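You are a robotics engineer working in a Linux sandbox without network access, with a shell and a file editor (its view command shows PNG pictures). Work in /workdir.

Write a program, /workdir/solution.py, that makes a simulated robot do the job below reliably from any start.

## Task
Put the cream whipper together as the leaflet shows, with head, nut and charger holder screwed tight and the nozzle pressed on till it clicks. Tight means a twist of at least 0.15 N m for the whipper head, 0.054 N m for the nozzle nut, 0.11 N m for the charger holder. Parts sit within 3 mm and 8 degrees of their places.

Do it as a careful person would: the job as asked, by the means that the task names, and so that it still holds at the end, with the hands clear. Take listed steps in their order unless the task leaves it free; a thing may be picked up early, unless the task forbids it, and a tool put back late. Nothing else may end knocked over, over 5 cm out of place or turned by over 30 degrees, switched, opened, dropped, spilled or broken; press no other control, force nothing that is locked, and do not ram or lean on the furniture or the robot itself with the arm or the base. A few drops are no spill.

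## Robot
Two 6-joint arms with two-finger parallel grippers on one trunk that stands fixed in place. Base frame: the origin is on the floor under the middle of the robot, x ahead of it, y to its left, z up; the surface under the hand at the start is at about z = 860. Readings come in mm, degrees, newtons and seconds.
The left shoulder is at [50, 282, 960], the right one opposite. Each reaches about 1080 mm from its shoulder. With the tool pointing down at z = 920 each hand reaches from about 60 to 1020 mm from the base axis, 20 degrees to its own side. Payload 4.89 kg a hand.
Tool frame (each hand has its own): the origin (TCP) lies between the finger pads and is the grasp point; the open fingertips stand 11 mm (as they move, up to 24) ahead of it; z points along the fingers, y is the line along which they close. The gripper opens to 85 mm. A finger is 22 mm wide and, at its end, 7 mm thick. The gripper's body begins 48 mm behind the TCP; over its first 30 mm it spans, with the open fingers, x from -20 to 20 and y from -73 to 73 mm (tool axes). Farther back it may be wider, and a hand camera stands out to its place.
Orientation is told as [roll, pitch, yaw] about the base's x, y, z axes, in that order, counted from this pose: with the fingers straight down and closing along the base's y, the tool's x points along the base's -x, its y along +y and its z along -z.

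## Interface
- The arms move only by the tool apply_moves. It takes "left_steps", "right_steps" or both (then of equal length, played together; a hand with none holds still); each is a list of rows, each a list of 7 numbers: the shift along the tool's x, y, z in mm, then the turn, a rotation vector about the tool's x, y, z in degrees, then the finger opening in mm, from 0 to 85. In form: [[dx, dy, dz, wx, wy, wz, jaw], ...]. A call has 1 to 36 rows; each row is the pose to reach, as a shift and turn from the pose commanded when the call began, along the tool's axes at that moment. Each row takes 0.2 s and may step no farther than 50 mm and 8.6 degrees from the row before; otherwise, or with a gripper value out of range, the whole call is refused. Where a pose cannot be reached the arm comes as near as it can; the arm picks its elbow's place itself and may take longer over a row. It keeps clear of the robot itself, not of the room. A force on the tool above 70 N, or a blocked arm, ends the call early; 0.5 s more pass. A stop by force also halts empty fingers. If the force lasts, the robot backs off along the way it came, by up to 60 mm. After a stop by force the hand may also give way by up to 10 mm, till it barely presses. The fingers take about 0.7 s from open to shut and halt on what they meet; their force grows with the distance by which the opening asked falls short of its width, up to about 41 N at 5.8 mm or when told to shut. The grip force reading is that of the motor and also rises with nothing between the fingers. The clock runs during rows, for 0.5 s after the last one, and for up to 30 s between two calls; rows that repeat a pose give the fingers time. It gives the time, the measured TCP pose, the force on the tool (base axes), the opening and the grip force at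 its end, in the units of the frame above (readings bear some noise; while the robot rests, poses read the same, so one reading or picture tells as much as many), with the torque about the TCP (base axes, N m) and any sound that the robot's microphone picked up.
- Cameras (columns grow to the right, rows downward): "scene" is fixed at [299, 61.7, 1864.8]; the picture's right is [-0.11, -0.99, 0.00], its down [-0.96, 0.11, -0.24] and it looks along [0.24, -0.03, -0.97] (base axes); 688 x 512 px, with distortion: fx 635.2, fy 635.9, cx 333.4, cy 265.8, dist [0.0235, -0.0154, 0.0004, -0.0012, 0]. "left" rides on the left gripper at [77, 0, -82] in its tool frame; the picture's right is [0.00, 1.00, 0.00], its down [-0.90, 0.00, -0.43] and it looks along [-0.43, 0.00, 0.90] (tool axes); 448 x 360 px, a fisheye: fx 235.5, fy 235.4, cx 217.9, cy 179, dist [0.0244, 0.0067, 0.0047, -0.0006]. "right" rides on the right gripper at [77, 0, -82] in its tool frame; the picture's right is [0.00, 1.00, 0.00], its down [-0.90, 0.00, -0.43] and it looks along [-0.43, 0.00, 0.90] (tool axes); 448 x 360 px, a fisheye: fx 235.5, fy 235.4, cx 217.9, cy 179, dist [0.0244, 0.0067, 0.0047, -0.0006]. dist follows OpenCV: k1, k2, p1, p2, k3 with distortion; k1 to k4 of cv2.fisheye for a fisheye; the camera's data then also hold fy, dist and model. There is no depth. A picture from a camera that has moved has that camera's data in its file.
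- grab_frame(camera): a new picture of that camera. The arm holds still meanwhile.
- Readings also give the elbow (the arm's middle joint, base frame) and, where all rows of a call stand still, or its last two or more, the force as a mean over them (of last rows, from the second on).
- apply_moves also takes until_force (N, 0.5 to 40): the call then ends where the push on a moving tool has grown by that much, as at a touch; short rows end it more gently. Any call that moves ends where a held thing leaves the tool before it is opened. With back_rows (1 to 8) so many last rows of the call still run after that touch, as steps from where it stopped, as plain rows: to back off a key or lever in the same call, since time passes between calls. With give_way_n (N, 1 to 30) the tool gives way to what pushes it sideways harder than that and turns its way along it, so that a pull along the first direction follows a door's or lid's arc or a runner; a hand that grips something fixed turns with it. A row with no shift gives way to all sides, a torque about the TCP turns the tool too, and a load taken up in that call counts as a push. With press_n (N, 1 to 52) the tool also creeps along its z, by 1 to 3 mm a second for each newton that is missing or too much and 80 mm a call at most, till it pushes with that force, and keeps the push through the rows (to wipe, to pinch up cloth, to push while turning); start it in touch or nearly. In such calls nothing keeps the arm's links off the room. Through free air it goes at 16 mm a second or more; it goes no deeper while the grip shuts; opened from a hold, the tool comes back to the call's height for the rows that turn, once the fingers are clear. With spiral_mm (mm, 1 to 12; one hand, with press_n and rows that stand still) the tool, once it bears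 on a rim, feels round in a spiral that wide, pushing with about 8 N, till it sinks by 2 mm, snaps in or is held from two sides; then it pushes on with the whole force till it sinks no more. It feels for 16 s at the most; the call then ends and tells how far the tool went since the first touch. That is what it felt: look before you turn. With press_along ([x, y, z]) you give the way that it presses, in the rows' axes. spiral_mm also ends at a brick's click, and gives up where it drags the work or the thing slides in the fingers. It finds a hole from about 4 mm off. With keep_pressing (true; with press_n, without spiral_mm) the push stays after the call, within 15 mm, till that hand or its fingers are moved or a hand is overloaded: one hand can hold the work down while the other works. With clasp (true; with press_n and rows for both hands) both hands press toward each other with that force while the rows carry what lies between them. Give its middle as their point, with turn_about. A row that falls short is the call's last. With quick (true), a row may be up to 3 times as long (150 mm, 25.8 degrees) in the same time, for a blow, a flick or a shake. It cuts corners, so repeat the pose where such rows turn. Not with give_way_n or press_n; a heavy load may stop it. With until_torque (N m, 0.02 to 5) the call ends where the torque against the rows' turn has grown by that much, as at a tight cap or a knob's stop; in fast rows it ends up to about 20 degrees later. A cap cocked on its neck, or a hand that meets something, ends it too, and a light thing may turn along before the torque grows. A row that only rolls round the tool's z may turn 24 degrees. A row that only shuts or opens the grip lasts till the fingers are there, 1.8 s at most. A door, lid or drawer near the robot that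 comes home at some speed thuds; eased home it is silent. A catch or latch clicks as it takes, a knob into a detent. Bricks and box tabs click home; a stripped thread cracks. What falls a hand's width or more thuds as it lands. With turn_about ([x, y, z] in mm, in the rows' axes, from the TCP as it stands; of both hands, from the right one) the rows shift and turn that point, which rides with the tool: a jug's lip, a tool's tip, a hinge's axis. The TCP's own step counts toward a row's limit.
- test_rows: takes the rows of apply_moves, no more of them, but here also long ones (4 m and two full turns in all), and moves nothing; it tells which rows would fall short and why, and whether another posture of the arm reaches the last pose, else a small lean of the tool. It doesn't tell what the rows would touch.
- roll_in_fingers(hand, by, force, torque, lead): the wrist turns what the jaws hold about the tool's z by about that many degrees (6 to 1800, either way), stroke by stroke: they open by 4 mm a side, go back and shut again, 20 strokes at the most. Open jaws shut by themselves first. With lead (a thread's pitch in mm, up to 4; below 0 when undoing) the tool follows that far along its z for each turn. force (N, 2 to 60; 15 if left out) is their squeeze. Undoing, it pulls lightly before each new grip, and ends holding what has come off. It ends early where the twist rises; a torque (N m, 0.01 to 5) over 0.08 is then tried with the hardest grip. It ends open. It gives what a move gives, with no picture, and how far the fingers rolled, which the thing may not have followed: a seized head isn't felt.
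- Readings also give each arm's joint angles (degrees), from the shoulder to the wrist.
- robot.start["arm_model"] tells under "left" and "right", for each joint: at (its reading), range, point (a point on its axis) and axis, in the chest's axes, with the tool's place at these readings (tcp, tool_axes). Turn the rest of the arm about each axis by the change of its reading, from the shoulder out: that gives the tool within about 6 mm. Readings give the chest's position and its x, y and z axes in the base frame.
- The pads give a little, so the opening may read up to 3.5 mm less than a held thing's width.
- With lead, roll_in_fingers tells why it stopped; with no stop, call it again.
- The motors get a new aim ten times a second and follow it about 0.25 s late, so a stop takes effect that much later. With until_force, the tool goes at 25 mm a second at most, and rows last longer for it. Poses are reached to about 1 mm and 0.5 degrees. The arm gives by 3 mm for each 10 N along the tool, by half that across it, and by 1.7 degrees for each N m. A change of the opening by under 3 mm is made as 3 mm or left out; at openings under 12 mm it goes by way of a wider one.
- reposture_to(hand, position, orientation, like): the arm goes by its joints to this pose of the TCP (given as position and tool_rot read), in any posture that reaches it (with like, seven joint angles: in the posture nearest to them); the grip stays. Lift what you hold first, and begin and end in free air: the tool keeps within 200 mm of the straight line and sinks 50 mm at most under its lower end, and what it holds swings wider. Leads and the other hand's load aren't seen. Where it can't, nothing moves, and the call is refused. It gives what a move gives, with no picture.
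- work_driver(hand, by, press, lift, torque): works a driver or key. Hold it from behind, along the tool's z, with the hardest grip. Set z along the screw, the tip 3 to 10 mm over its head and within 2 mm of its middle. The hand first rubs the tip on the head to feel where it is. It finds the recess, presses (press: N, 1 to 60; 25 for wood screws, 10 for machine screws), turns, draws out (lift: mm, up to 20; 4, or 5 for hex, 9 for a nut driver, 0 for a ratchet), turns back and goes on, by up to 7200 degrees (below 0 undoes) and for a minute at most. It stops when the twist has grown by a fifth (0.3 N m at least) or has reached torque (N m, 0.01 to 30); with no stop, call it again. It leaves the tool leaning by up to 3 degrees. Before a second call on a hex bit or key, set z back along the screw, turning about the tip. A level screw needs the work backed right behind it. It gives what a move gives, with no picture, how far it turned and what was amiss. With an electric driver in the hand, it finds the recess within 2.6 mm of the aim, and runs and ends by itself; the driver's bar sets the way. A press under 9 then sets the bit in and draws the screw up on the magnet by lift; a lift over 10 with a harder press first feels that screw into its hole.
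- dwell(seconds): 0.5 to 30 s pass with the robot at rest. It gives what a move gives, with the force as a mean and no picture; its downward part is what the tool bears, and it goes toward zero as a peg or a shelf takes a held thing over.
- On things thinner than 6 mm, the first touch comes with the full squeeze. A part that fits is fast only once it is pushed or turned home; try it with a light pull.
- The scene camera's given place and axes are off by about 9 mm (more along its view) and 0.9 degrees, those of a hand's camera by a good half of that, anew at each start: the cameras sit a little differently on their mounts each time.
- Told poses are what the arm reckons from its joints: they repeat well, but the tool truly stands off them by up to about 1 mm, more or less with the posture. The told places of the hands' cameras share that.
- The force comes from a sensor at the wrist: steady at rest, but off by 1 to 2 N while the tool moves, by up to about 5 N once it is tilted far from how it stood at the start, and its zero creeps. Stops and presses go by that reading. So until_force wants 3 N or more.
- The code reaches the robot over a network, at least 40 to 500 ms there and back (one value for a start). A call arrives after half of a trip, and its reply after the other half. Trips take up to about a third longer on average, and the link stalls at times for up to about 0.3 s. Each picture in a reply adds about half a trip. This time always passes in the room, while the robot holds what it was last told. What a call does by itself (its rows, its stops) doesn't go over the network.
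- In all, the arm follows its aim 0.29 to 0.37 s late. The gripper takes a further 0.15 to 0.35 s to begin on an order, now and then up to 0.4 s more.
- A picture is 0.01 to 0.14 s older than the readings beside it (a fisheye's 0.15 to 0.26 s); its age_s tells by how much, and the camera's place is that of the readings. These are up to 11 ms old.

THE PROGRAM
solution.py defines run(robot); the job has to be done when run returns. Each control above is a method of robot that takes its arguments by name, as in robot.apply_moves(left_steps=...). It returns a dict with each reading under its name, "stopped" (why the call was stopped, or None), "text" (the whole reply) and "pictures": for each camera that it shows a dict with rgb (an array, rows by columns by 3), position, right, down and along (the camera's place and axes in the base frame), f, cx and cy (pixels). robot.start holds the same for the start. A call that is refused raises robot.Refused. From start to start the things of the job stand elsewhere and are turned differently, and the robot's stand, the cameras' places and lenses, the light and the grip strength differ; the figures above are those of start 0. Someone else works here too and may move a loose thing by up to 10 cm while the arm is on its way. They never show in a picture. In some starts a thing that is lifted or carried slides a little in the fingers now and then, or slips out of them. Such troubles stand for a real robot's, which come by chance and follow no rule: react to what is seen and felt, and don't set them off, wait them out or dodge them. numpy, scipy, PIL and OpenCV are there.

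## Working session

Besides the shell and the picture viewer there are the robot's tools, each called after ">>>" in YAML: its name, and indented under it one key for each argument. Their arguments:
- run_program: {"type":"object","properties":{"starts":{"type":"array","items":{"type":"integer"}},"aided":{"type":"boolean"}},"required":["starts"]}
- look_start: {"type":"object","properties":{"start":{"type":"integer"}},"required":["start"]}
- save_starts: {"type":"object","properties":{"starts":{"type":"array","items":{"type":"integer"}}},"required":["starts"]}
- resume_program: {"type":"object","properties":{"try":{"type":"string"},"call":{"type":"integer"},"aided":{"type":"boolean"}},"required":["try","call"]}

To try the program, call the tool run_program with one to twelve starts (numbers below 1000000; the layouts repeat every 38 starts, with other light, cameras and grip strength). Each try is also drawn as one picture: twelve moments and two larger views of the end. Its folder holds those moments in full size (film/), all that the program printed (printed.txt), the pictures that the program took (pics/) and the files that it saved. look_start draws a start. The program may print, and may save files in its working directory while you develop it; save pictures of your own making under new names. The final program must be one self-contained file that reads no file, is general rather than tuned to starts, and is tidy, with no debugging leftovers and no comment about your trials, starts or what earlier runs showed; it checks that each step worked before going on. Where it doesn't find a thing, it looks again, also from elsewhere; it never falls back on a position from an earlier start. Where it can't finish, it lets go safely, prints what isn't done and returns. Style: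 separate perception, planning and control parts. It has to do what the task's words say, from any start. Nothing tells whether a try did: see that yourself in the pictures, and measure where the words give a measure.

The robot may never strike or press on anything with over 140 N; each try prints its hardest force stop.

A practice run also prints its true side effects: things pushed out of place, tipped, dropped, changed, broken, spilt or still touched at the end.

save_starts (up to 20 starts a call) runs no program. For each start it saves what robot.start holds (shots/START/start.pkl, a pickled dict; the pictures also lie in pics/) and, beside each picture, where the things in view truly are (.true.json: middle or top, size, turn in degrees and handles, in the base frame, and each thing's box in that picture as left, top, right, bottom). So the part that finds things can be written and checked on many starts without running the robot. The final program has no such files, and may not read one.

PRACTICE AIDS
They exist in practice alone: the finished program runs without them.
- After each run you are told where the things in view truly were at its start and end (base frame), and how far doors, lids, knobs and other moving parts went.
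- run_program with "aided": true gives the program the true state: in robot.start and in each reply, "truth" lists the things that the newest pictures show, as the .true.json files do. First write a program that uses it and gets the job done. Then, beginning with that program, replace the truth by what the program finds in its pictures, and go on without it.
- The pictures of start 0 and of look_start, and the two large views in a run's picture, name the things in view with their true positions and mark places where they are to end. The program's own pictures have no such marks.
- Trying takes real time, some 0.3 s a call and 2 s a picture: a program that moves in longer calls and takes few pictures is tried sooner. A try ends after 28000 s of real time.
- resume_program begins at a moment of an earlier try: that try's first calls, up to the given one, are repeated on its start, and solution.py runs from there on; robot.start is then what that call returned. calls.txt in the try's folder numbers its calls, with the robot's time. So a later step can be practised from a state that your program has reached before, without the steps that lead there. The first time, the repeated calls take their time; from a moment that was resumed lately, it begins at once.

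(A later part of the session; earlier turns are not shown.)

```bash
cd /workdir; grep -n "" runs/036_start77/log.txt | sed -n '/INJECTED/,$p' | cut -c1-200 | head -70
```

```text
104:[133 276]    INJECTED DROP gasket [513.1, -26.5, 1056.5]
105:[134 278]   mv l 1 [513.1, -26.5, 1056.5] -80.4 F [-0.7, 1.1, -0.5] Tz 0.02 w 0.0 
106:[134 278] !! in insert the gasket has slipped out
107:[134 278] > free_hands
108:[135 280] > survey
109:[149 296] find_whipper 6 0.41 tube [510.1 -40.9 965. ] yaw15 tilt0.0 | true d[0.1 0.1] z[965.0, 1017.0] tilt0 (0.4s)
110:[149 296] search 6 0.80 head [ 516.4 -163.4  872. ] yaw-88 tilt0.0 | true d[-0.6 -0.2] z[872.0, 916.0] tilt0 (1.7s)
111:[149 296] search 6 1.02 gasket [469.4   3.1 872. ] yaw0 tilt0.0 | true d[0.4 0.1] z[872.0, 876.0] tilt180 (0.1s)
112:[149 296] search 6 0.61 holder [ 564.2 -347.2  886.7] az116 | true d[0.1 0. ] z[869.0, 903.0] tilt90 (2.0s)
113:[149 296] search 6 0.86 charger [ 360.8 -293.6  872. ] yaw0 tilt0.0 | true d[0.8 0.4] z[872.0, 937.0] tilt0 (0.1s)
114:[149 296] search 6 0.73 nozzle [ 390.8 -128.6  872. ] yaw0 tilt0.0 | true d[0.8 0.4] z[872.0, 910.0] tilt0 (0.2s)
115:[149 296] search 6 0.52 nut [ 399.  -310.4  881.3] az-14 | true d[ 0.9 -0.4] z[868.0, 893.0] tilt90 (2.6s)
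116:[149 296] > fit tube
117:[149 296] > finish tube
118:[150 305]   mv l 1 [329.0, 449.7, 1200.1] 0.0 F [0.2, -0.2, -0.2] Tz -0.01 w 70.8 
119:[155 315] find_whipper [153, 155] 0.57 tube [510.6 -41.3 965. ] yaw15 tilt0.0 | true d[ 0.6 -0.3] z[965.0, 1017.0] tilt0 (0.0s)
120:[155 315] gauge [153, 155] 0.62 tube [511.3 -41.4 964.5] yaw15 tilt0.8 | true d[ 0.9 -0.4] z[965.0, 1017.0] tilt0 (0.1s)
121:[155 315] track [153, 155] 0.50 bottle [510.4 -41.8 872. ] yaw-0 tilt0.0 | true d[0.4 0.2] z[872.0, 1007.0] tilt0 (0.0s)
122:[155 315] > handle gasket
123:[155 315] plan_handling gasket left merit 4.4 [476.5  18.4 898.3] yaw-24 ax[ 0.31 -0.14 -0.94] -> [379.9  -2.  898.3] yaw66 ax[ 0.14  0.31 -0.94] (1.7s)
124:[159 327] recognise [157, 159] 0.83 gasket [469.4   3.2 872. ] yaw0 tilt0.0 | true d[0.4 0.2] z[872.0, 876.0] tilt180 (0.0s)
125:[159 327] recognise [157, 159] 0.34 gasket [470.2  -2.8 890. ] yaw0 tilt0.0 | true d[ 1.2 -5.8] z[872.0, 876.0] tilt180 (0.0s)
126:[159 327] plan_handling gasket left merit 4.4 [476.5  18.5 898.3] yaw-24 ax[ 0.31 -0.14 -0.94] -> [379.9  -2.  898.3] yaw66 ax[ 0.14  0.31 -0.94] (0.9s)
127:[160 330]   mv l 1 [469.7, 3.4, 1020.9] -89.7 F [1.1, -0.2, -0.4] Tz -0.02 w 20.0 
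128:[162 333] track [162] 0.80 gasket [469.6   2.8 872. ] yaw0 tilt0.0 | true d[ 0.6 -0.2] z[872.0, 876.0] tilt180 (0.0s)
129:[163 335]   mv l 5 until_for=6 [476.5, 19.0, 898.5] -24.0 F [1.1, 0.3, 1.2] Tz -0.07 w 20.0 
130:[164 336]   mv l 1 [476.2, 19.2, 899.3] -24.0 F [1.0, 0.8, 2.4] Tz -0.07 w 6.0 
131:[164 336] !! in handle the jaws did not close on the gasket as they should
132:[164 336] > free_hands
133:[165 338]   mv l 1 [476.8, 18.6, 898.6] -24.1 F [1.0, -0.2, -0.1] Tz -0.04 w 18.0 
134:[166 339] > survey
135:[179 354] find_whipper 6 0.31 tube [510.3 -41.3 965. ] yaw15 tilt0.0 | true d[ 0.3 -0.3] z[965.0, 1017.0] tilt0 (0.3s)
136:[179 354] search 6 0.78 head [ 516.5 -163.3  872. ] yaw-89 tilt0.0 | true d[-0.5 -0.2] z[872.0, 916.0] tilt0 (1.6s)
137:[179 354] search 6 0.97 gasket [468.8   2.4 872. ] yaw0 tilt0.0 | true d[-0.2  0.4] z[872.0, 876.0] tilt180 (0.1s)
138:[179 354] search 6 0.50 holder [ 534.3 -285.6  886.7] az-64 | true d[ 2.7 -4.7] z[869.0, 903.0] tilt90 (2.3s)
139:[179 354] search 6 0.85 charger [ 360.5 -293.3  872. ] yaw0 tilt0.0 | true d[0.5 0.7] z[872.0, 937.0] tilt0 (0.2s)
140:[179 354] search 6 0.66 nozzle [ 390.4 -129.   872. ] yaw0 tilt0.0 | true d[0.4 0. ] z[872.0, 910.0] tilt0 (2.6s)
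141:[179 354] search 6 0.60 nut [ 398.2 -309.4  881.3] az-14 | true d[0.1 0.7] z[868.0, 893.0] tilt90 (0.7s)
142:[179 354] > fit tube
143:[179 354] > finish tube
144:[180 364]   mv l 1 [329.8, 450.2, 1200.6] 0.2 F [0.4, 0.3, -0.7] Tz 0.0 w 70.0 
145:[186 376] find_whipper [184, 186] 0.57 tube [510.3 -41.2 965. ] yaw15 tilt0.0 | true d[ 0.3 -0.2] z[965.0, 1017.0] tilt0 (0.0s)
146:[186 376] gauge [184, 186] 0.63 tube [510.3 -41.1 965.1] yaw15 tilt0.2 | true d[ 0.3 -0.1] z[965.0, 1017.0] tilt0 (0.2s)
147:[186 376] track [184, 186] 0.49 bottle [510.1 -41.8 872. ] yaw-0 tilt0.0 | true d[0.1 0.2] z[872.0, 1007.0] tilt0 (0.0s)
148:[186 376] > handle gasket
149:[186 376] plan_handling gasket left merit 4.4 [475.9  17.7 898.3] yaw-24 ax[ 0.31 -0.14 -0.94] -> [379.9  -2.  898.3] yaw66 ax[ 0.14  0.31 -0.94] (1.7s)
150:[190 387] recognise [188, 190] 0.83 gasket [468.9   2.3 872. ] yaw0 tilt0.0 | true d[-0.1  0.3] z[872.0, 876.0] tilt180 (0.0s)
151:[190 387] recognise [188, 190] 0.37 gasket [468.9  -3.4 890. ] yaw0 tilt0.0 | true d[-0.1 -5.4] z[872.0, 876.0] tilt180 (0.0s)
152:[190 387] plan_handling gasket left merit 4.4 [476.   17.6 898.3] yaw-24 ax[ 0.31 -0.14 -0.94] -> [379.9  -2.  898.3] yaw66 ax[ 0.14  0.31 -0.94] (0.8s)
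153:[191 389]   mv l 1 [468.4, 2.4, 1021.1] -89.8 F [0.9, 0.9, 0.3] Tz -0.01 w 19.6 
154:[193 393] track [193] 0.79 gasket [469.3   2.7 872. ] yaw0 tilt0.0 | true d[0.3 0.7] z[872.0, 876.0] tilt180 (0.0s)
155:[194 395]   mv l 5 until_for=6 [475.8, 17.5, 898.7] -24.2 F [0.8, 0.1, 0.3] Tz -0.07 w 19.6 
156:[195 396]   mv l 1 [475.7, 17.6, 899.3] -24.1 F [0.5, 1.1, 2.0] Tz -0.05 w 5.6 
157:[195 396] !! in handle the jaws did not close on the gasket as they should
158:[195 396] > free_hands
159:[196 398]   mv l 1 [475.8, 17.7, 898.3] -24.1 F [0.7, 0.3, 0.9] Tz -0.07 w 18.0 
160:[197 399] > survey
161:[212 416] find_whipper 6 0.37 tube [510.  -41.3 965. ] yaw15 tilt0.0 | true d[-0.  -0.3] z[965.0, 1017.0] tilt0 (0.4s)
162:[212 416] search 6 0.78 head [ 516.4 -163.6  872. ] yaw-89 tilt0.0 | true d[-0.6 -0.4] z[872.0, 916.0] tilt0 (2.4s)
163:[212 416] search 6 1.01 gasket [468.2   0.6 872. ] yaw0 tilt0.0 | true d[ 0.2 -0.4] z[872.0, 876.0] tilt180 (0.1s)
164:[212 416] search 6 0.56 holder [ 564.2 -347.6  886.7] az116 | true d[ 0.1 -0.5] z[869.0, 903.0] tilt90 (2.6s)
165:[212 416] search 6 0.83 charger [ 360.5 -293.3  872. ] yaw0 tilt0.0 | true d[0.5 0.7] z[872.0, 937.0] tilt0 (0.1s)
166:[212 416] search 6 0.71 nozzle [ 390.5 -129.2  872. ] yaw0 tilt0.0 | true d[ 0.5 -0.2] z[872.0, 910.0] tilt0 (2.6s)
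167:[212 416] search 6 0.54 nut [ 398.2 -309.9  881.3] az-16 | true d[-0.  -0.2] z[868.0, 893.0] tilt90 (1.3s)
168:[212 416] > fit tube
169:[212 416] > finish tube
170:[213 428]   mv l 1 [330.3, 450.4, 1200.0] -0.3 F [0.5, -0.7, -0.1] Tz -0.01 w 70.4 
171:[220 440] find_whipper [218, 220] 0.55 tube [510.4 -41.  965. ] yaw15 tilt0.0 | true d[ 0.4 -0. ] z[965.0, 1017.0] tilt0 (0.0s)
172:[220 440] gauge [218, 220] 0.60 tube [510.3 -41.1 964.9] yaw15 tilt0.3 | true d[ 0.4 -0. ] z[965.0, 1017.0] tilt0 (0.2s)
173:[220 440] track [218, 220] 0.48 bottle [510.2 -41.5 872. ] yaw-0 tilt0.0 | true d[0.2 0.5] z[872.0, 1007.0] tilt0 (0.0s)
```

```bash
cd /workdir && sed -n 1,459p src/a_shapes.py
```

```text
"""Puts the cream whipper together: tube, gasket, head, nut, nozzle, charger, holder.

Lengths are in mm, angles in degrees, forces in N, torques in N m.
"""
import contextlib
import copy
import itertools
from collections import namedtuple

import cv2
import numpy as np
from scipy.optimize import least_squares
from scipy.spatial.distance import cdist
from scipy.spatial.transform import Rotation


class Setback(Exception):
    """A step did not work out; it may be tried again."""


class Lost(Setback):
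    """A thing is not where it was; the table has to be looked over again."""


class Impasse(Exception):
    """The job can't be finished."""


# ======================================================================================
# Geometry
# ======================================================================================

X, Y, Z = np.eye(3)
TOOL_DOWN = np.diag([-1.0, 1.0, -1.0])


def unit(v):
    v = np.asarray(v, float)
    return v / (np.linalg.norm(v, axis=-1, keepdims=True) + 1e-12)


def turn(vector):
    """Rotation matrix of a rotation vector in degrees."""
    return cv2.Rodrigues(np.radians(np.asarray(vector, float)))[0]


def turn_vector(matrix):
    return Rotation.from_matrix(matrix).as_rotvec(degrees=True)


def heading(angle):
    return np.array([np.cos(np.radians(angle)), np.sin(np.radians(angle)), 0.0])


def bearing(v):
    return float(np.degrees(np.arctan2(v[1], v[0])))


def wrap(angle, period=360.0):
    return (angle + period / 2) % period - period / 2


def flat_distance(a, b):
    return float(np.hypot(a[0] - b[0], a[1] - b[1]))


class Pose:
    """A rigid placement: position p and axes R (as columns)."""

    def __init__(self, p=(0, 0, 0), R=np.eye(3)):
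        self.p, self.R = np.array(p, float), np.array(R, float)

    def __matmul__(self, other):
        return Pose(self.p + self.R @ other.p, self.R @ other.R)

    def inverse(self):
        return Pose(-self.R.T @ self.p, self.R.T)

    def to_world(self, points):
        return np.asarray(points, float) @ self.R.T + self.p

    def to_local(self, points):
        return (np.asarray(points, float) - self.p) @ self.R

    def shifted(self, step):
        return Pose(self.p + step, self.R)

    def at_height(self, z):
        return Pose([self.p[0], self.p[1], z], self.R)

    def turned(self, vector, pivot):
        R = turn(vector)
        return Pose(pivot + R @ (self.p - pivot), R @ self.R)

    def spun(self, angle):
        """Turned about its own z."""
        return Pose(self.p, self.R @ turn(Z * angle))

    @property
    def axis(self):
        return self.R[:, 2]

    @property
    def yaw(self):
        return bearing(self.R[:, 0])


def upright(p, yaw=0.0):
    return Pose(p, turn(Z * yaw))


def along(p, axis):
    """Pose at p whose z is the given axis."""
    z = unit(axis)
    y = unit(np.cross(z, Z if abs(z[2]) < 0.9 else X))
    return Pose(p, np.column_stack([np.cross(y, z), y, z]))


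def tool_pose(p, yaw=0.0, lean=0.0):
    """Fingers down, camera looking toward yaw; lean swings the fingers that way too."""
    return Pose(p, turn(Z * yaw) @ turn(-Y * lean) @ TOOL_DOWN)


# ======================================================================================
# The parts, as solids of revolution
# ======================================================================================

class Lathe:
    """Outline (radius, height[, shows as a line]) run anticlockwise, spun about its z."""

    CELL, SKIN = 0.2, 2

    def __init__(self, outline, place=Pose()):
        self.outline, self.place = outline, place
        self.corners = np.array([c[:2] for c in outline], float)
        self.lined = np.array([len(c) > 2 for c in outline])
        self.sides = np.roll(self.corners, -1, axis=0) - self.corners
        self.normals = unit(self.sides[:, ::-1] * [1, -1])
        self.radius, self.top = self.corners.max(axis=0)
        mask = np.zeros((int(self.top / self.CELL) + 4, int(self.radius / self.CELL) + 4), np.uint8)
        cv2.fillPoly(mask, [np.round(self.corners / self.CELL + [0, 1]).astype(np.int32)], 1)
        self.solid = cv2.erode(mask, np.ones((2 * self.SKIN + 1,) * 2, np.uint8)) > 0

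    def skin(self, gap=4.0):
        """Points spread over the surface."""
        rings = [corner + side * share for corner, side in zip(self.corners, self.sides)
                 for share in np.arange(0, 1, gap / (np.linalg.norm(side) + 1e-6))]
        return self.place.to_world([r * heading(angle) + Z * z for r, z in rings
                                    for angle in np.linspace(0, 360, int(2 * np.pi * r / gap) + 2)[1:]])

    def blocks(self, points, eye):
        """Which of the points this solid hides from the eye (all in its own frame)."""
        middle = Z * self.top / 2
        reach = np.hypot(self.radius, self.top / 2)
        way = unit(eye - points)
        nearest = ((middle - points) * way).sum(axis=1)
        miss = np.linalg.norm(points + way * nearest[:, None] - middle, axis=1)
        near = (miss < reach) & (nearest > -reach) & (nearest < np.linalg.norm(eye - points, axis=1))
        hidden = np.zeros(len(points), bool)
        if near.any():
            steps = np.maximum(nearest[near] - reach, 0.7)[:, None] + reach * 2 * np.linspace(0, 1, 48) ** 1.6
            q = points[near, None] + way[near, None] * steps[..., None]
            row = np.clip(q[..., 2] / self.CELL + 1.5, 0, self.solid.shape[0] - 1).astype(int)
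            col = np.minimum(np.hypot(q[..., 0], q[..., 1]) / self.CELL + 0.5, self.solid.shape[1] - 1)
            hidden[near] = self.solid[row, col.astype(int)].any(axis=1)
        return hidden

    def edges(self, eye, gap):
        """Points and tangents of the contour and of the lined rims, as seen from the eye."""
        points, tangents = [], []
        off, toward = np.hypot(eye[0], eye[1]) + 1e-6, np.arctan2(eye[1], eye[0])
        for i, (r, z) in enumerate(self.corners):
            if r <= 0:
                continue
            count = max(10, int(2 * np.pi * r / gap))
            a = toward + (np.arange(count) + 0.5) * 2 * np.pi / count
            sight = np.column_stack([off * np.cos(a - toward) - r, np.full(count, eye[2] - z)])
            before, after = sight @ self.normals[i - 1] > 0, sight @ self.normals[i] > 0
            a = a[(before | after) if self.lined[i] else (before != after)]
            points.append(np.column_stack([r * np.cos(a), r * np.sin(a), np.full(len(a), z)]))
            tangents.append(np.column_stack([-np.sin(a), np.cos(a), 0 * a]))
            dr, dz = self.sides[i]
            cosine = (r + dr / dz * (eye[2] - z)) / off if dz > 0.9 else 1.0
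            if abs(cosine) < 1:
                count = max(1, int(round(np.hypot(dr, dz) / gap)))
                share = (np.arange(count)[:, None] + 0.5) / count
                for a in toward + np.arccos(cosine) * np.array([1, -1]):
                    out = np.array([np.cos(a), np.sin(a), 0.0])
                    points.append(out * r + Z * z + share * (out * dr + Z * dz))
                    tangents.append(np.tile(unit(out * dr + Z * dz), (count, 1)))
        return np.vstack(points), np.vstack(tangents)


def zone(inner, outer, low, high):
    """Points spread through a ring-shaped space."""
    k = np.arange(40) + 0.5
    r = np.sqrt(inner ** 2 + (outer ** 2 - inner ** 2) * k / 40)
    return np.column_stack([r * np.cos(2.4 * k), r * np.sin(2.4 * k), low + (high - low) * (0.755 * k % 1)])


class Shape:
    """A part: lathes in one frame, with its foot at the origin and z up as it is fitted.

    Its colour shows on its face while it stands, else on its flank; recline is the slope of its axis when it lies.
    """

    def __init__(self, name, colour, face, lathes, lines=(), flank=None, recline=0.0):
        self.name, self.colour, self.lathes, self.lines, self.recline = name, colour, lathes, lines, recline
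        self.face, self.flank = zone(*face), zone(*flank or face)
        self.radius, self.height = lathes[0].radius, lathes[0].top
        self.skin = np.vstack([lathe.skin() for lathe in lathes])

    def hides(self, points, eye):
        hidden = np.zeros(len(points), bool)
        for lathe in self.lathes:
            hidden |= lathe.blocks(lathe.place.to_local(points), lathe.place.to_local(eye))
        return hidden

    def edges(self, eye, gap):
        found = [(lathe.place, *lathe.edges(lathe.place.to_local(eye), gap)) for lathe in self.lathes]
        for start, end in self.lines:
            steps = np.arange(2 * gap, np.linalg.norm(end - start), 4 * gap)
            found.append((along(start, end - start), np.outer(steps, Z), np.tile(Z, (len(steps), 1))))
        points = np.vstack([place.to_world(p) for place, p, _ in found])
        tangents = np.vstack([t @ place.R.T for place, _, t in found])
        seen = ~self.hides(points, eye)
        return points[seen], tangents[seen]


def rod(start, end, radius):
    span = np.subtract(end, start)
    length = np.linalg.norm(span)
    return Lathe([(0, 0), (radius, 0), (radius, length), (0, length)], along(start, span))


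LINE = True
HEAD_DECK = 30.0
INLET = np.array([14.0, 0.0, HEAD_DECK])
STEM = np.array([-16.0, 0.0, HEAD_DECK])
LEVER = [(0, 14.2, 29.2), (0, 20.2, 39.5), (0, 33.4, 38.7), (0, 42.4, 13.4)]

BOTTLE = Shape("bottle", "black", (0, 14, 135, 135), [Lathe(
    [(0, 0), (31, 0), (31, 107), (21, 120), (21.9, 122), (21.9, 135, LINE), (15.8, 135, LINE), (15.8, 3), (0, 3)])])
MOUTH = Shape("mouth", "black", (0, 14, 0, 0), [Lathe([(15.8, 0), (21.9, 0), (21.9, 0.2), (15.8, 0.2)])])
TUBE = Shape("tube", "white", (15, 20, 44, 44), [Lathe(
    [(11.3, 0, LINE), (14.2, 0), (14.2, 42.3), (21.6, 42.3), (21.6, 43.5, LINE), (14.2, 43.5), (14.2, 52, LINE),
     (11.3, 52, LINE)])], flank=(0, 11, 4, 40), recline=9.9)
GASKET = Shape("gasket", "red", (17.5, 20.5, 3, 3), [Lathe([(15.9, 0), (21.8, 0), (21.8, 3.9), (15.9, 3.9)])])
HEAD = Shape("head", "steel", (0, 26, HEAD_DECK, HEAD_DECK), [
    Lathe([(24, 0), (28.8, 0), (28.8, 28.6), (27.9, 30.2, LINE), (0, 30.2), (0, 22), (24, 22)]),
    Lathe([(5.9, 0), (10.4, 0), (10.4, 10.4, LINE), (5.9, 10.4, LINE)], Pose(INLET)),
    Lathe([(0, 0), (3.3, 0), (3.3, 12.4), (0, 12.4)], Pose(STEM)),
    *[rod(a, b, 3.1) for a, b in zip(LEVER, LEVER[1:])]], flank=(0, 24, 0, 14))
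NUT = Shape("nut", "steel", (0, 6, 2, 15), [Lathe(
    [(4.2, 0, LINE), (9.3, 0, LINE), (9.3, 15.5, LINE), (4.3, 15.5), (4.3, 24.5, LINE), (0, 24.5), (0, 13),
     (4.2, 13)])])
NOZZLE = Shape("nozzle", "white", (0, 6, 2, 29), [Lathe(
    [(4.8, 0, LINE), (8, 0), (8, 11.2, LINE), (8.6, 13.2), (8.6, 24), (7.2, 29.4), (3.8, 37.5), (0, 37.5), (0, 12),
     (4.8, 12)])])
CHARGER = Shape("charger", "gold", (0, 7, 20, 58), [Lathe(
    [(0, 0), (3.9, 0), (3.9, 11), (8.7, 20.5), (8.7, 55.5), (7.5, 60.7), (4.4, 63.8), (0, 65.3)])])
HOLDER = Shape("holder", "black", (0, 12, 3, 71), [Lathe(
    [(10.6, 0, LINE), (14.1, 0, LINE), (14.1, 28), (14.7, 29), (14.7, 66.6, LINE), (10, 73.8, LINE), (0, 73.8),
     (0, 70), (10.6, 70)])])

PARTS = {shape.name: shape for shape in (BOTTLE, HEAD, TUBE, GASKET, HOLDER, CHARGER, NOZZLE, NUT)}
ROLLING = ("nut", "nozzle", "holder", "charger", "tube", "head")
FLAT_TOPPED = ("tube", "head")

# Where a part belongs: its foot in the frame of another part; and how far above that it first
# bears on the other, lands when it misses the hole, and begins to overlap with anything.
Seat = namedtuple("Seat", "base foot touch rim entry")
SEATS = {"tube": Seat("bottle", Z * 93, 0, 42, 42),
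         "gasket": Seat("bottle", Z * 136.6, 0, 8.5, 9),
         "head": Seat("bottle", Z * 125, 7.5, 15.5, 20),
         "nut": Seat("head", STEM, 8, 11, 12.4),
         "nozzle": Seat("head", STEM + Z * 16, 7.3, 9, 9),
         "charger": Seat("head", INLET, 0, 10.4, 10.4),
         "holder": Seat("head", INLET, 5.7, 10.4, 65.3)}
LAID_IN = ("tube", "gasket", "charger")
COVERED_BY = {"head": ("tube", "gasket"), "nozzle": ("nut",), "holder": ("charger",)}

# How a standing part is taken: the fingertips' height over its foot, the width in the jaws,
# their opening before and after, and how far off its axis they close.
Grip = namedtuple("Grip", "height width opening off_centre", defaults=[0])
GRIPS = {"tube": Grip(44.6, 28.3, 52),
         "gasket": Grip(0.7, 9.4, 20, 16.8),
         "head": Grip(8, 58, 72),
         "nut": Grip(5.5, 18.3, 29),
         "nozzle": Grip(10, 16.3, 29),
         "charger": Grip(34, 17.7, 29),
         "holder": Grip(55, 28, 40)}

# How a part is screwed: pitch; the push while it runs down; the twist that tells it is snug,
# the twist aimed at and the least that will do; the fingertips' least height over its seat;
# and the lift that clears its neighbours when the hand turns back.
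Thread = namedtuple("Thread", "pitch press snug tight enough lowest lift")
THREADS = {"head": Thread(3, 12, 0.11, 0.33, 0.22, 8, 42),
           "nut": Thread(1, 5, 0.07, 0.115, 0.08, 11.5, 6),
           "holder": Thread(2, 10, 0.11, 0.19, 0.145, 57, 3)}

TABLE_TOP, BOARD_TOP = 860.0, 872.0
BOARD_HALF = np.array([135.0, 440.0])
BOARD_CORNERS = np.array([[1, 1, 0], [-1, 1, 0], [-1, -1, 0], [1, -1, 0]]) * [*BOARD_HALF, 0]
POST_AT, RING_AT = np.array([-50.0, 220.0, 0.0]), np.array([38.0, -130.0, 0.0])
POST = Shape("post", "wood", (0, 18, 18, 18), [Lathe([(0, 0), (19, 0), (19, 18), (0, 18)])])
RING = Shape("ring", "wood", (5, 12, 12, 12), [Lathe([(4.5, 0), (13, 0), (13, 12, LINE), (4.5, 12, LINE)])])
BOARD = Shape("board", "wood", (0, 100, 0, 0), [Lathe(RING.lathes[0].outline, Pose(RING_AT))],
              list(zip(BOARD_CORNERS, np.roll(BOARD_CORNERS, 1, axis=0))))


class Thing:
    """A part and where it is."""

    def __init__(self, shape, pose):
        self.shape, self.pose = shape, pose

    @property
    def middle(self):
        return self.pose.p + self.pose.axis * self.shape.height / 2

    @property
    def standing(self):
        return self.pose.axis[2] > 0.9

    @property
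    def upside_down(self):
        return self.pose.axis[2] < -0.9

    @property
    def face(self):
        return self.pose.to_world(self.shape.face if self.standing else self.shape.flank)

    @property
    def has_heading(self):
        return self.shape.name == "head" or not (self.standing or self.upside_down)

    def hides(self, points, eye):
        return self.shape.hides(self.pose.to_local(points), self.pose.to_local(eye))

    def shifted(self, step):
        return Thing(self.shape, self.pose.shifted(step))

    def spun(self, angle):
        return Thing(self.shape, self.pose.spun(angle))

    def seen_from(self, frame):
        return Thing(self.shape, frame.inverse() @ self.pose)

    def carried_by(self, frame):
        return Thing(self.shape, frame @ self.pose)

    @property
    def skin(self):
        return self.pose.to_world(self.shape.skin)

    @property
    def top(self):
        return self.skin[:, 2].max()

    @property
    def bottom(self):
        rise = self.pose.axis[2]
        return self.pose.p[2] + (self.shape.lathes[0].corners @ [-np.sqrt(max(0, 1 - rise ** 2)), rise]).min()


def grip_on(load):
    """How a part, given in the tool's frame, lies in the jaws: across them, or from end to end."""
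    name, length = load.shape.name, load.shape.height
    return Grip(0, length, min(85, length + 14)) if name in ROLLING and abs(load.pose.axis[1]) > 0.9 else GRIPS[name]


def joined(base, parts):
    """One shape for a thing and the parts that sit on it."""
    shape = copy.copy(base.shape)
    shape.lathes = shape.lathes + [Lathe(lathe.outline, part.seen_from(base.pose).pose @ lathe.place)
                                   for part in parts for lathe in part.shape.lathes]
    return shape


def lying(shape, p, azimuth):
    """A part on its side on the floor point p, with its top toward the azimuth."""
    axis = unit(heading(azimuth) + Z * np.tan(np.radians(shape.recline)))
    thing = Thing(shape, along(-axis * shape.height / 2, axis))
    return thing.shifted(p - Z * thing.bottom)


def backdrop():
    """Points, in the board's frame, on the leaflet and on a fence before the other things on the table."""
    run, rise = np.arange(-500, 501, 12.0), np.arange(0, 265, 12.0)
    leaflet = [(138 + 0.7 * z, y, z) for y in run if abs(y) < 225 for z in rise]
    behind = [(150 + max(0, k - 84), y, min(k, 84)) for y in run if abs(y) > 210 for k in rise]
    beside = [(x, side * (480 + max(0, k - 84)), min(k, 84)) for x in run if abs(x) < 170 for k in rise[:14]
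              for side in (1, -1)]
    return np.array(leaflet + behind + beside)


class Scene:
    """What is known of the table: the board, where each part is, and which parts are fitted."""

    def __init__(self, board):
        self.board, self.parts, self.fitted = board, {}, ["bottle"]
        trunk = [(120, y, z) for y in range(-480, 481, 20) for z in range(860, 1001, 20)]
        self.surroundings = np.vstack([board.to_world(backdrop()), trunk])
        self.steadying_arm, self.felt = [], []

    @property
    def fixtures(self):
        return [Thing(POST, self.board @ Pose(POST_AT)), Thing(RING, self.board @ Pose(RING_AT))]

    @property
    def landmark(self):
        """The part by which the whipper is best located at this stage."""
        return next(self.parts[name] for name in ("head", "gasket", "tube", "bottle") if name in self.fitted)

    @property
    def on_landmark(self):
        return [self.parts[name] for name in self.fitted[self.fitted.index(self.landmark.shape.name) + 1:]]

    @property
    def top(self):
        return max([BOARD_TOP + BOTTLE.height] + [thing.top for thing in self.parts.values()])

    def others(self, *names):
        return [thing for thing in [*self.parts.values(), *self.fixtures] if thing.shape.name not in names]

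    def obstacles(self, *names):
        return np.vstack([self.surroundings, *self.steadying_arm, *self.felt, *(it.skin for it in self.others(*names))])

    def leeway(self, p):
        """How far inside the board's edge a point is."""
        return (BOARD_HALF - np.abs(self.board.to_local(p)[:2])).min()

    def floors(self, p):
        """The heights at which a thing near this point may rest."""
        return [BOARD_TOP] * int(self.leeway(p) > -12) + [TABLE_TOP] * int(self.leeway(p) < 4)

    def home(self, name):
        """A part as it stands when it is fitted."""
        return Thing(PARTS[name], self.parts[SEATS[name].base].pose @ Pose(SEATS[name].foot))

    def seat(self, name, gap=0.0):
        """Enters a part as being on the whipper, upright, that far above its seat."""
        home = self.home(name)
        self.parts[name] = Thing(home.shape, upright(home.pose.p + Z * gap, self.parts.get(name, home).pose.yaw))
        if name not in self.fitted:
            self.fitted.append(name)

    def remove(self, name):
        if name in self.fitted:
            self.fitted.remove(name)
        return self.parts.pop(name)

    def move_whipper(self, landmark):
        """Takes all fitted parts along to where the landmark is now seen."""
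        old = self.landmark.pose
        motion = upright([*landmark.pose.p[:2], old.p[2]], landmark.pose.yaw) @ old.inverse()
        for name in self.fitted:
            self.parts[name] = self.parts[name].carried_by(motion)
```

```bash
cd /workdir && cat > dev/lg.sh <<'EOF'
#!/bin/bash
# lg.sh run from to : compact log between call numbers
awk -v a=$2 -v b=$3 '{n=substr($1,2)+0; if(n>=a&&n<=b) print}' /workdir/runs/$1/log.txt | grep -v -E "${4:-zzzz}" | sed -E 's/ +/ /g; s/ \([0-9.]+s\)//' | cut -c1-190
EOF
chmod +x dev/lg.sh; for s in 54 80; do echo == $s; grep -B2 -E '!! in (handle|finish)' runs/036_start$s/log.txt | sed -E 's/ +/ /g' | cut -c1-170; grep -E 'plan_handling gasket' runs/036_start$s/log.txt | sed -E 's/ +/ /g' | cut -c1-150 | tail -3; done
```

```text
== 54
[128 284] mv l 1 [585.1, -114.2, 1022.5] -74.7 F [-0.2, -0.4, 0.6] Tz 0.0 w 44.9 
[129 286] mv l 1 [585.2, -114.2, 1022.5] -74.7 F [0.4, -0.2, 0.6] Tz 0.01 w 58.5 
[130 288] !! in finish the gasket did not sit right
--
[132 291] mv l 1 [584.9, -114.2, 1097.8] -74.7 F [-0.3, -0.5, 0.6] Tz -0.02 w 70.4 
[136 298] find_whipper [134, 136] 0.30 gasket [ 586.1 -120. 1008.6] yaw0 tilt0.0 | true d[54.1 24. ] z[872.0, 876.0] tilt180 (0.1s)
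[136 298] !! in finish the gasket is not on the whipper
--
[167 364] mv r 5 until_for=6 [525.1, -127.8, 898.3] 23.9 F [-0.8, 0.4, 0.1] Tz -0.04 w 19.6 
[168 366] mv r 1 [524.7, -127.7, 899.4] 23.9 F [-3.3, 0.7, 2.6] Tz -0.06 w 5.6 
[168 366] !! in handle the jaws did not close on the gasket as they should
--
[197 422] mv r 5 until_for=6 [524.9, -129.5, 898.7] 23.9 F [-0.8, 0.5, 0.1] Tz -0.05 w 19.6 
[198 423] mv r 1 [524.7, -129.5, 899.2] 23.9 F [-1.8, 0.5, 1.5] Tz -0.06 w 5.6 
[198 423] !! in handle the jaws did not close on the gasket as they should
--
[227 477] mv r 5 until_for=6 [525.6, -131.0, 898.2] 24.0 F [-1.4, 0.2, 0.4] Tz -0.04 w 20.1 
[228 479] mv r 1 [525.3, -131.0, 899.3] 24.0 F [-2.8, 0.5, 2.9] Tz -0.04 w 5.6 
[228 479] !! in handle the jaws did not close on the gasket as they should
[193 413] plan_handling gasket right merit 4.5 [ 525.1 -130. 898.3] yaw24 ax[ 0.31 0.14 -0.94] -> [513.6 29.8 898.3] yaw-21 ax[ 0.32 -0.12 -0.94] (1.0
[219 461] plan_handling gasket right merit 4.6 [ 525.8 -131.9 898.3] yaw24 ax[ 0.31 0.14 -0.94] -> [513.6 29.8 898.3] yaw-21 ax[ 0.32 -0.12 -0.94] (1.
[223 469] plan_handling gasket right merit 4.6 [ 525.5 -131.5 898.3] yaw24 ax[ 0.31 0.14 -0.94] -> [513.6 29.8 898.3] yaw-21 ax[ 0.32 -0.12 -0.94] (0.
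== 80
[156 350] track [156] 0.86 gasket [535.4 252.7 872. ] yaw0 tilt0.0 | true d[-0.6 -0.3] z[872.0, 876.0] tilt180 (0.0s)
[157 352] mv l 5 until_for=6 [539.5, 269.7, 898.1] -12.2 F [-0.3, -0.2, 1.1] Tz -0.04 w 19.5 stopped in row 5 (left hand): the force on th
[157 352] !! in handle the fingers met something on the way down
--
[172 392] TRUTH head gasket [536.0, 253.0, 874.0] -> [536.0, 256.0, 874.0] tilt 179
[172 392] mv l 1 [514.4, 251.1, 896.1] 132.1 F [-0.5, -0.9, 4.4] Tz 0.01 w 6.3 
[172 392] !! in handle the jaws did not close on the gasket as they should
--
[201 460] mv l 5 until_for=6 [518.5, 258.0, 898.2] 84.1 F [-0.9, -0.5, 0.6] Tz 0.0 w 20.1 
[202 461] mv l 1 [518.4, 258.2, 898.7] 84.1 F [-1.5, 0.3, 2.2] Tz 0.0 w 5.6 
[202 461] !! in handle the jaws did not close on the gasket as they should
--
[232 527] TRUTH head gasket [537.0, 255.0, 874.0] -> [539.0, 253.0, 874.0] tilt 180
[232 527] mv l 1 [537.6, 271.8, 898.8] -0.1 F [0.5, 0.0, 1.1] Tz -0.06 w 5.6 
[232 527] !! in handle the jaws did not close on the gasket as they should
--
[263 597] TRUTH head gasket [539.0, 253.0, 874.0] -> [541.0, 256.0, 874.0] tilt 179
[263 597] mv l 1 [520.7, 254.0, 898.0] 108.0 F [-0.7, -0.2, 0.4] Tz 0.02 w 6.3 
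[263 597] !! in handle the jaws did not close on the gasket as they should
[227 516] plan_handling gasket left merit -0.3 [537.4 271.7 898.3] yaw-0 ax[ 0.34 0. -0.94] -> [432.2 209.1 898.3] yaw105 ax[-0.09 0.33 -0.94] (1.7s)
[254 569] plan_handling gasket left merit 0.1 [520.8 253.6 897.5] yaw108 ax[ 0.18 -0.55 -0.82] -> [466.4 212.3 897.5] yaw-72 ax[-0.18 0.55 -0.82] (3.4
[258 582] plan_handling gasket left merit -0.2 [520.5 253.9 897.5] yaw108 ax[ 0.18 -0.55 -0.82] -> [466.4 212.3 897.5] yaw-72 ax[-0.18 0.55 -0.82] (1.
```

```bash
cd /workdir && grep -n -E 'INJ|!! |> fit' runs/036_start76/log.txt | cut -c1-120; dev/lg.sh 036_start76 135 340 'search 6 .* (holder|charger|nozzle|nut)'
```

```text
17:[30 51] > fit tube
30:[40 100] !! in handle the tube is no longer where it was
79:[100 225] > fit gasket
111:[139 296] > fit head
126:[153 326] !! in insert the head has slipped out
136:[168 345] > fit gasket
157:[190 400]    INJECTED DROP head [639.0, 6.6, 1057.9]
159:[191 401] !! in insert the head has slipped out
168:[206 422] > fit gasket
185:[224 492] !! in set_down the head has slipped out
186:[224 492] !! in handle the head has slipped out
196:[239 509] > fit gasket
212:[257 573] !! in handle the jaws did not close on the head as they should
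222:[272 594] > fit gasket
237:[289 652] !! in handle the jaws did not close on the head as they should
247:[304 673] > fit gasket
272:[333 756] !! in handle the head is no longer where it was
[135 290] mv l 1 [648.0, -41.4, 1052.7] -74.7 F [0.6, -0.8, 0.7] Tz 0.0 w 71.0 
[139 296] find_whipper [137, 139] 0.84 gasket [ 647.6 -42. 1008.6] yaw-30 tilt0.0 | true d[-0.4 0. ] z[1009.0, 1013.0] tilt0
[139 296] gauge [137, 139] 0.87 gasket [ 647.5 -41.9 1008.7] yaw-30 tilt0.2 | true d[-0.5 0.1] z[1009.0, 1013.0] tilt0
[139 296] track [137, 139] 0.55 tube [647.6 -41.8 965. ] yaw-15 tilt0.0 | true d[-0.4 0.2] z[965.0, 1017.0] tilt0
[139 296] > fit head
[139 296] > handle head
[139 296] plan_handling head left merit 12.2 [642.1 122.5 899.2] yaw50 ax[ 0. 0. -1.] -> None
[143 303] find_whipper [141, 143] 0.84 gasket [ 647.8 -42. 1008.6] yaw-30 tilt0.0 | true d[-0.2 0. ] z[1009.0, 1013.0] tilt0
[147 310] recognise [145, 147] 0.46 head [642.7 122.1 872. ] yaw118 tilt0.0 | true d[ 0.6 -0.7] z[872.0, 916.0] tilt0
[147 310] recognise [145, 147] 0.26 head [641.9 137.4 900.8] az-96 | true d[4. 3.5] z[872.0, 916.0] tilt0
[147 310] recognise [145, 147] 0.30 head [644.7 124.4 914.6] az0 | true d[12.5 -2.1] z[872.0, 916.0] tilt0
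[147 310] plan_handling head left merit 12.3 [642.7 122.1 899.2] yaw60 ax[ 0. 0. -1.] -> None
[149 316] track [149] 0.53 head [642.5 122.1 872. ] yaw113 tilt0.0 | true d[0.1 0. ] z[872.0, 916.0] tilt0
[150 319] mv l 13 until_for=6 [642.3, 121.9, 899.5] 59.8 F [0.2, 0.1, 1.4] Tz 0.02 w 71.0 
[151 322] mv l 1 [642.2, 121.9, 899.5] 60.0 F [0.2, 0.4, 2.0] Tz 0.01 w 57.7 
[152 323] > insert head
[152 323] plan_insertion [ 648. -42.3 1024.5] yaw137 ax[ 0. 0. -1.]
[152 323] plan_ascent [629.3 64.1 954.5] yaw137 ax[ 0. 0. -1.]
[153 326] mv l 14 [637.3, 98.0, 966.5] 91.4 F [0.9, 0.0, 0.6] Tz 0.01 w 20.3 stopped in row 7 (left hand): the held thing 
[153 326] !! in insert the head has slipped out
[153 326] > free_hands
[154 327] mv l 1 [637.3, 98.0, 966.4] 91.3 F [-0.6, -0.1, 0.6] Tz 0.01 w 32.4 
[155 329] > survey
[168 345] find_whipper 6 0.57 gasket [ 647.8 -42.2 1008.6] yaw-30 tilt0.0 | true d[-0.2 -0.2] z[1009.0, 1013.0] tilt0
[168 345] search 6 0.75 head [634. 115.9 872. ] yaw109 tilt0.0 | true d[-0.6 -0.8] z[872.0, 916.0] tilt0
[168 345] > fit gasket
[168 345] > finish gasket
[169 354] mv l 1 [331.2, 450.6, 1199.7] -0.3 F [-0.3, -0.3, 0.3] Tz -0.01 w 70.6 
[174 366] find_whipper [172, 174] 0.85 gasket [ 647.6 -41.9 1008.6] yaw-30 tilt0.0 | true d[-0.4 0.1] z[1009.0, 1013.0] tilt0
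[174 366] gauge [172, 174] 0.87 gasket [ 647.6 -41.9 1008.6] yaw-30 tilt0.9 | true d[-0.4 0.1] z[1009.0, 1013.0] tilt0
[174 366] track [172, 174] 0.55 tube [647.7 -41.8 965. ] yaw-15 tilt0.0 | true d[-0.3 0.2] z[965.0, 1017.0] tilt0
[174 366] > handle head
[174 366] plan_handling head left merit 12.2 [634. 115.9 899.2] yaw50 ax[ 0. 0. -1.] -> None
[178 372] find_whipper [176, 178] 0.85 gasket [ 647.6 -41.9 1008.6] yaw-30 tilt0.0 | true d[-0.4 0.1] z[1009.0, 1013.0] tilt0
[182 380] recognise [180, 182] 0.51 head [634.2 116. 872. ] yaw107 tilt0.0 | true d[-0.5 -0.3] z[872.0, 916.0] tilt0
[182 380] recognise [180, 182] 0.28 head [645.5 130.7 900.8] az-121 | true d[16.8 0.2] z[872.0, 916.0] tilt0
[182 380] recognise [180, 182] 0.33 head [638.1 119.7 914.6] az0 | true d[4.2 1.6] z[872.0, 916.0] tilt0
[182 380] plan_handling head left merit 12.2 [634.2 116. 899.2] yaw50 ax[ 0. 0. -1.] -> None
[184 385] track [184] 0.50 head [634.4 116.5 872. ] yaw110 tilt0.0 | true d[-0.1 -0.2] z[872.0, 916.0] tilt0
[185 388] mv l 13 until_for=6 [634.4, 115.9, 898.8] 50.0 F [0.6, 0.0, 0.9] Tz 0.0 w 70.6 
[186 390] mv l 1 [634.4, 115.9, 898.9] 50.0 F [0.3, -0.3, 0.9] Tz 0.01 w 58.1 
[187 392] > insert head
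[187 392] plan_insertion [ 647.5 -41.9 1023.9] yaw138 ax[ 0. 0. -1.]
[187 392] plan_ascent [628.8 64.5 953.9] yaw138 ax[ 0. 0. -1.]
[190 400] TRUTH head gasket [648.0, -42.0, 1011.0] -> [649.0, -46.0, 1011.0] tilt 0
[190 400] mv l 1 [639.0, 6.6, 1057.9] 137.9 F [0.1, 0.4, 0.4] Tz -0.01 w 66.3 heard: thud
[190 400] INJECTED DROP head [639.0, 6.6, 1057.9]
[191 401] mv l 1 [639.0, 6.7, 1057.9] 137.9 F [-0.1, 0.5, 0.2] Tz -0.01 w 0.0 
[191 401] !! in insert the head has slipped out
[191 401] > free_hands
[192 403] > survey
[206 422] find_whipper 6 0.71 gasket [ 648.9 -45.7 1008.6] yaw-30 tilt0.0 | true d[-0.1 0.3] z[1009.0, 1013.0] tilt0
[206 422] search 6 0.72 head [630.6 52.4 914.6] az0 | true d[-0.3 -0.6] z[868.0, 916.0] tilt177
[206 422] > fit gasket
[206 422] > finish gasket
[207 448] mv l 1 [330.7, 450.9, 1200.3] 0.1 F [-0.1, -0.3, 0.5] Tz 0.01 w 71.0 
[212 459] find_whipper [210, 212] 0.83 gasket [ 648.8 -45.6 1008.6] yaw-30 tilt0.0 | true d[-0.2 0.4] z[1009.0, 1013.0] tilt0
[212 459] gauge [210, 212] 0.86 gasket [ 648.8 -45.7 1008. ] yaw-30 tilt0.5 | true d[-0.2 0.3] z[1009.0, 1013.0] tilt0
[212 459] track [210, 212] 0.55 tube [648.7 -44.3 965. ] yaw-15 tilt0.0 | true d[ 0.7 -0.3] z[965.0, 1017.0] tilt0
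[212 459] > handle head
[212 459] plan_handling head left merit 5.1 [637.4 63.6 906.6] yaw59 ax[-0.45 -0.74 -0.5 ] -> [636.5 135.3 913.9] yaw-10 ax[ 0.49 -0.09 -0.87]
[218 471] recognise [214, 216, 218] 0.22 head [629.6 48.3 872. ] yaw-150 tilt0.0 | true d[ 2.5 -19.7] z[868.0, 916.0] tilt177
[218 471] recognise [214, 216, 218] 0.27 head [612.9 55.1 900.8] az0 | true d[ -3. -11.] z[868.0, 916.0] tilt177
[218 471] recognise [214, 216, 218] 0.57 head [630.9 52.5 914.6] az0 | true d[-0. -0.5] z[868.0, 916.0] tilt177
[218 471] plan_handling head left merit 5.1 [637.6 63.7 906.6] yaw59 ax[-0.44 -0.74 -0.5 ] -> [639.4 139.8 913.9] yaw-55 ax[ 0.28 -0.41 -0.87]
[220 481] track [220] 0.52 head [631.6 53.3 914.6] az0 | true d[-1.5 0. ] z[868.0, 916.0] tilt177
[221 484] mv l 9 until_for=6 [637.7, 64.0, 906.7] 59.4 F [1.9, -0.6, 0.6] Tz -0.14 w 71.0 
[222 486] mv l 1 [637.8, 64.0, 906.8] 59.5 F [1.9, -0.8, 0.8] Tz -0.16 w 58.1 
[223 488] > set_down
[224 492] mv l 21 [639.1, 121.2, 946.4] -26.4 F [1.0, -1.5, 0.3] Tz -0.02 w 4.7 stopped in row 15 (left hand): the held thing
[224 492] !! in set_down the head has slipped out
[224 492] !! in handle the head has slipped out
[224 492] > free_hands
[225 494] mv l 1 [638.7, 121.2, 946.8] -26.5 F [0.5, -0.3, 0.9] Tz 0.01 w 16.8 
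[226 495] > survey
[239 509] find_whipper 6 0.52 gasket [ 648.1 -46. 1008.6] yaw-30 tilt0.0 | true d[-0.9 0. ] z[1009.0, 1013.0] tilt0
[239 509] search 6 0.50 head [669.3 50.2 914.6] az0 | true d[2.9 0.6] z[847.0, 943.0] tilt131
[239 509] > fit gasket
[239 509] > finish gasket
[240 530] mv l 1 [329.7, 450.3, 1199.8] -0.1 F [-0.6, -0.2, -0.4] Tz 0.02 w 69.8 
[245 541] find_whipper [243, 245] 0.84 gasket [ 648.7 -45.6 1008.6] yaw-30 tilt0.0 | true d[-0.3 0.4] z[1009.0, 1013.0] tilt0
[245 541] gauge [243, 245] 0.86 gasket [ 648.7 -45.8 1008.1] yaw-30 tilt1.0 | true d[-0.3 0.3] z[1009.0, 1013.0] tilt0
[245 541] track [243, 245] 0.56 tube [648. -44.3 965. ] yaw-15 tilt0.0 | true d[-0. -0.3] z[965.0, 1017.0] tilt0
[245 541] > handle head
[245 541] plan_handling head left merit 5.0 [669. 63.3 906.6] yaw91 ax[ 0.02 -0.87 -0.5 ] -> [636.5 135.3 913.9] yaw-11 ax[ 0.49 -0.09 -0.87]
[251 552] recognise [247, 249, 251] 0.28 head [670.2 48.1 872. ] yaw0 tilt0.0 | true d[-3.8 9.1] z[847.0, 943.0] tilt131
[251 552] recognise [247, 249, 251] 0.33 head [652.2 47.2 900.8] az1 | true d[-6.6 -7.2] z[847.0, 943.0] tilt131
[251 552] recognise [247, 249, 251] 0.37 head [665.7 46. 914.6] az0 | true d[-0.3 -0.9] z[847.0, 943.0] tilt131
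[251 552] plan_handling head left merit 4.9 [661.1 58.3 906.6] yaw111 ax[ 0.3 -0.81 -0.5 ] -> [639.4 139.8 913.9] yaw-56 ax[ 0.28 -0.41 -0.87]
[252 558] mv l 1 [670.0, 50.0, 949.7] -150.0 F [-0.5, -0.5, 0.1] Tz 0.01 w 73.3 
[255 568] track [255] 0.29 head [664.6 51. 914.6] az0 | true d[-17.1 1.7] z[847.0, 943.0] tilt131
[256 571] mv l 9 until_for=6 [661.5, 58.2, 906.6] 110.5 F [1.5, -1.1, 2.5] Tz -0.06 w 73.3 
[257 573] mv l 1 [661.5, 58.4, 906.8] 110.6 F [1.5, -0.9, 2.4] Tz -0.05 w 62.4 
[257 573] !! in handle the jaws did not close on the head as they should
[257 573] > free_hands
[258 575] mv l 1 [661.4, 58.4, 906.8] 110.6 F [1.3, -0.9, 2.4] Tz -0.04 w 74.5 
[259 576] > survey
[272 594] find_whipper 6 0.50 gasket [ 648.6 -45.7 1008.6] yaw-30 tilt0.0 | true d[-0.4 0.3] z[1009.0, 1013.0] tilt0
[272 594] search 6 0.53 head [667.1 48.6 914.6] az0 | true d[-0. -2.5] z[847.0, 943.0] tilt131
[272 594] > fit gasket
[272 594] > finish gasket
[273 610] mv l 1 [330.0, 450.1, 1199.7] -0.1 F [-0.6, -0.5, 0.3] Tz 0.01 w 70.6 
[278 621] find_whipper [276, 278] 0.83 gasket [ 648.5 -45.5 1008.6] yaw-30 tilt0.0 | true d[-0.5 0.5] z[1009.0, 1013.0] tilt0
[278 621] gauge [276, 278] 0.86 gasket [ 648.4 -45.5 1008.6] yaw-30 tilt0.8 | true d[-0.6 0.5] z[1009.0, 1013.0] tilt0
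[278 621] track [276, 278] 0.57 tube [647.9 -44. 965. ] yaw-15 tilt0.0 | true d[-0.1 -0. ] z[965.0, 1017.0] tilt0
[278 621] > handle head
[278 621] plan_handling head left merit 5.0 [669.5 61.5 906.6] yaw79 ax[-0.16 -0.85 -0.5 ] -> [636.5 135.3 913.9] yaw-10 ax[ 0.49 -0.09 -0.87]
[284 632] recognise [280, 282, 284] 0.28 head [670. 47.6 872. ] yaw0 tilt0.0 | true d[-4. 8.6] z[847.0, 943.0] tilt131
[284 632] recognise [280, 282, 284] 0.32 head [652.7 47.5 900.8] az0 | true d[-6.2 -7. ] z[847.0, 943.0] tilt131
[284 632] recognise [280, 282, 284] 0.36 head [665.4 45.6 914.6] az0 | true d[-0.6 -1.3] z[847.0, 943.0] tilt131
[284 632] plan_handling head left merit 4.9 [660.8 57.9 906.6] yaw110 ax[ 0.3 -0.81 -0.5 ] -> [639.4 139.8 913.9] yaw-56 ax[ 0.28 -0.41 -0.87]
[287 647] track [287] 0.29 head [664.1 50.6 914.6] az0 | true d[-17.6 1.3] z[847.0, 943.0] tilt131
[288 650] mv l 9 until_for=6 [660.9, 57.7, 906.5] 110.5 F [1.9, -1.3, 1.7] Tz -0.11 w 70.6 
[289 652] mv l 1 [660.8, 57.9, 906.7] 110.5 F [1.5, -1.0, 1.4] Tz -0.07 w 62.4 
[289 652] !! in handle the jaws did not close on the head as they should
[289 652] > free_hands
[290 653] mv l 1 [660.8, 57.9, 906.7] 110.5 F [1.4, -1.2, 1.2] Tz -0.05 w 74.5 
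[291 655] > survey
[304 673] find_whipper 6 0.66 gasket [ 648.4 -45.7 1008.6] yaw-30 tilt0.0 | true d[-0.6 0.3] z[1009.0, 1013.0] tilt0
[304 673] search 6 0.56 head [666.8 48.4 914.6] az0 | true d[-0.2 -2.4] z[847.0, 943.0] tilt131
[304 673] > fit gasket
[304 673] > finish gasket
[305 688] mv l 1 [330.5, 450.3, 1199.9] 0.0 F [-0.5, -0.4, 0.3] Tz 0.0 w 70.6 
[310 700] find_whipper [308, 310] 0.83 gasket [ 648.5 -45.6 1008.6] yaw-30 tilt0.0 | true d[-0.5 0.4] z[1009.0, 1013.0] tilt0
[310 700] gauge [308, 310] 0.87 gasket [ 648.5 -45.6 1008.6] yaw-30 tilt0.7 | true d[-0.5 0.4] z[1009.0, 1013.0] tilt0
[310 700] track [308, 310] 0.57 tube [647.9 -44. 965. ] yaw-15 tilt0.0 | true d[-0.1 -0. ] z[965.0, 1017.0] tilt0
[310 700] > handle head
[310 700] plan_handling head left merit 5.0 [668.8 61.4 906.6] yaw81 ax[-0.13 -0.86 -0.5 ] -> [636.5 135.3 913.9] yaw-10 ax[ 0.49 -0.09 -0.87]
[316 710] recognise [312, 314, 316] 0.28 head [669.8 47.4 872. ] yaw15 tilt0.0 | true d[-6.2 8.1] z[847.0, 943.0] tilt131
[316 710] recognise [312, 314, 316] 0.32 head [650.9 46.7 900.8] az0 | true d[-8. -7.8] z[847.0, 943.0] tilt131
[316 710] recognise [312, 314, 316] 0.37 head [665.9 45.3 914.6] az0 | true d[-0.5 -4.2] z[847.0, 943.0] tilt131
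[316 710] plan_handling head left merit 5.0 [665.5 58.4 906.6] yaw92 ax[ 0.02 -0.87 -0.5 ] -> [639.4 139.8 913.9] yaw-55 ax[ 0.28 -0.41 -0.87]
[318 724] track [318] 0.31 head [666.2 51.1 914.6] az0 | true d[-0.1 6.3] z[847.0, 943.0] tilt131
[319 727] mv l 9 until_for=6 [665.8, 58.3, 906.9] 91.4 F [2.2, -1.3, 1.2] Tz -0.19 w 70.6 
[320 728] mv l 1 [665.9, 58.5, 907.0] 91.3 F [1.8, -1.4, 1.4] Tz -0.17 w 58.5 
[321 730] > set_down
[323 738] mv l 16 until_for=3.0 [639.4, 139.6, 916.3] -55.7 F [0.8, -0.4, 1.8] Tz 0.03 w 58.5 stopped in row 11 (left hand): the force on t
[325 741] TRUTH whipper head [641.0, 126.0, 904.0] -> [626.0, 145.0, 894.0] tilt 0
[325 741] mv l 1 [639.4, 139.6, 916.3] -55.7 F [0.8, -0.6, 1.1] Tz 0.02 w 72.5 
[326 743] > handle head
[326 743] plan_handling head left merit 7.0 [650.5 129.6 923.4] yaw119 ax[-0.41 0.33 -0.85] -> [625.7 123.8 894.2] yaw-150 ax[ 0.75 0.43 -0.5 ]
[327 744] mv l 1 [639.2, 139.7, 991.3] -55.7 F [0.7, -0.7, 0.8] Tz 0.0 w 69.4 
[333 756] recognise [329, 331, 333] 0.15 head [633.8 142.9 872. ] yaw16 tilt0.0 | true d[5.6 5.6] z[872.0, 916.0] tilt0
[333 756] recognise [329, 331, 333] 0.25 head [648.1 148.8 900.8] az-156 | true d[5.1 4.9] z[872.0, 916.0] tilt0
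[333 756] recognise [329, 331, 333] 0.22 head [634.6 142.9 914.6] az0 | true d[1.6 1.8] z[872.0, 916.0] tilt0
[333 756] !! in handle the head is no longer where it was
[333 756] > free_hands
[336 767] END ['bottle', 'tube', 'gasket']
```

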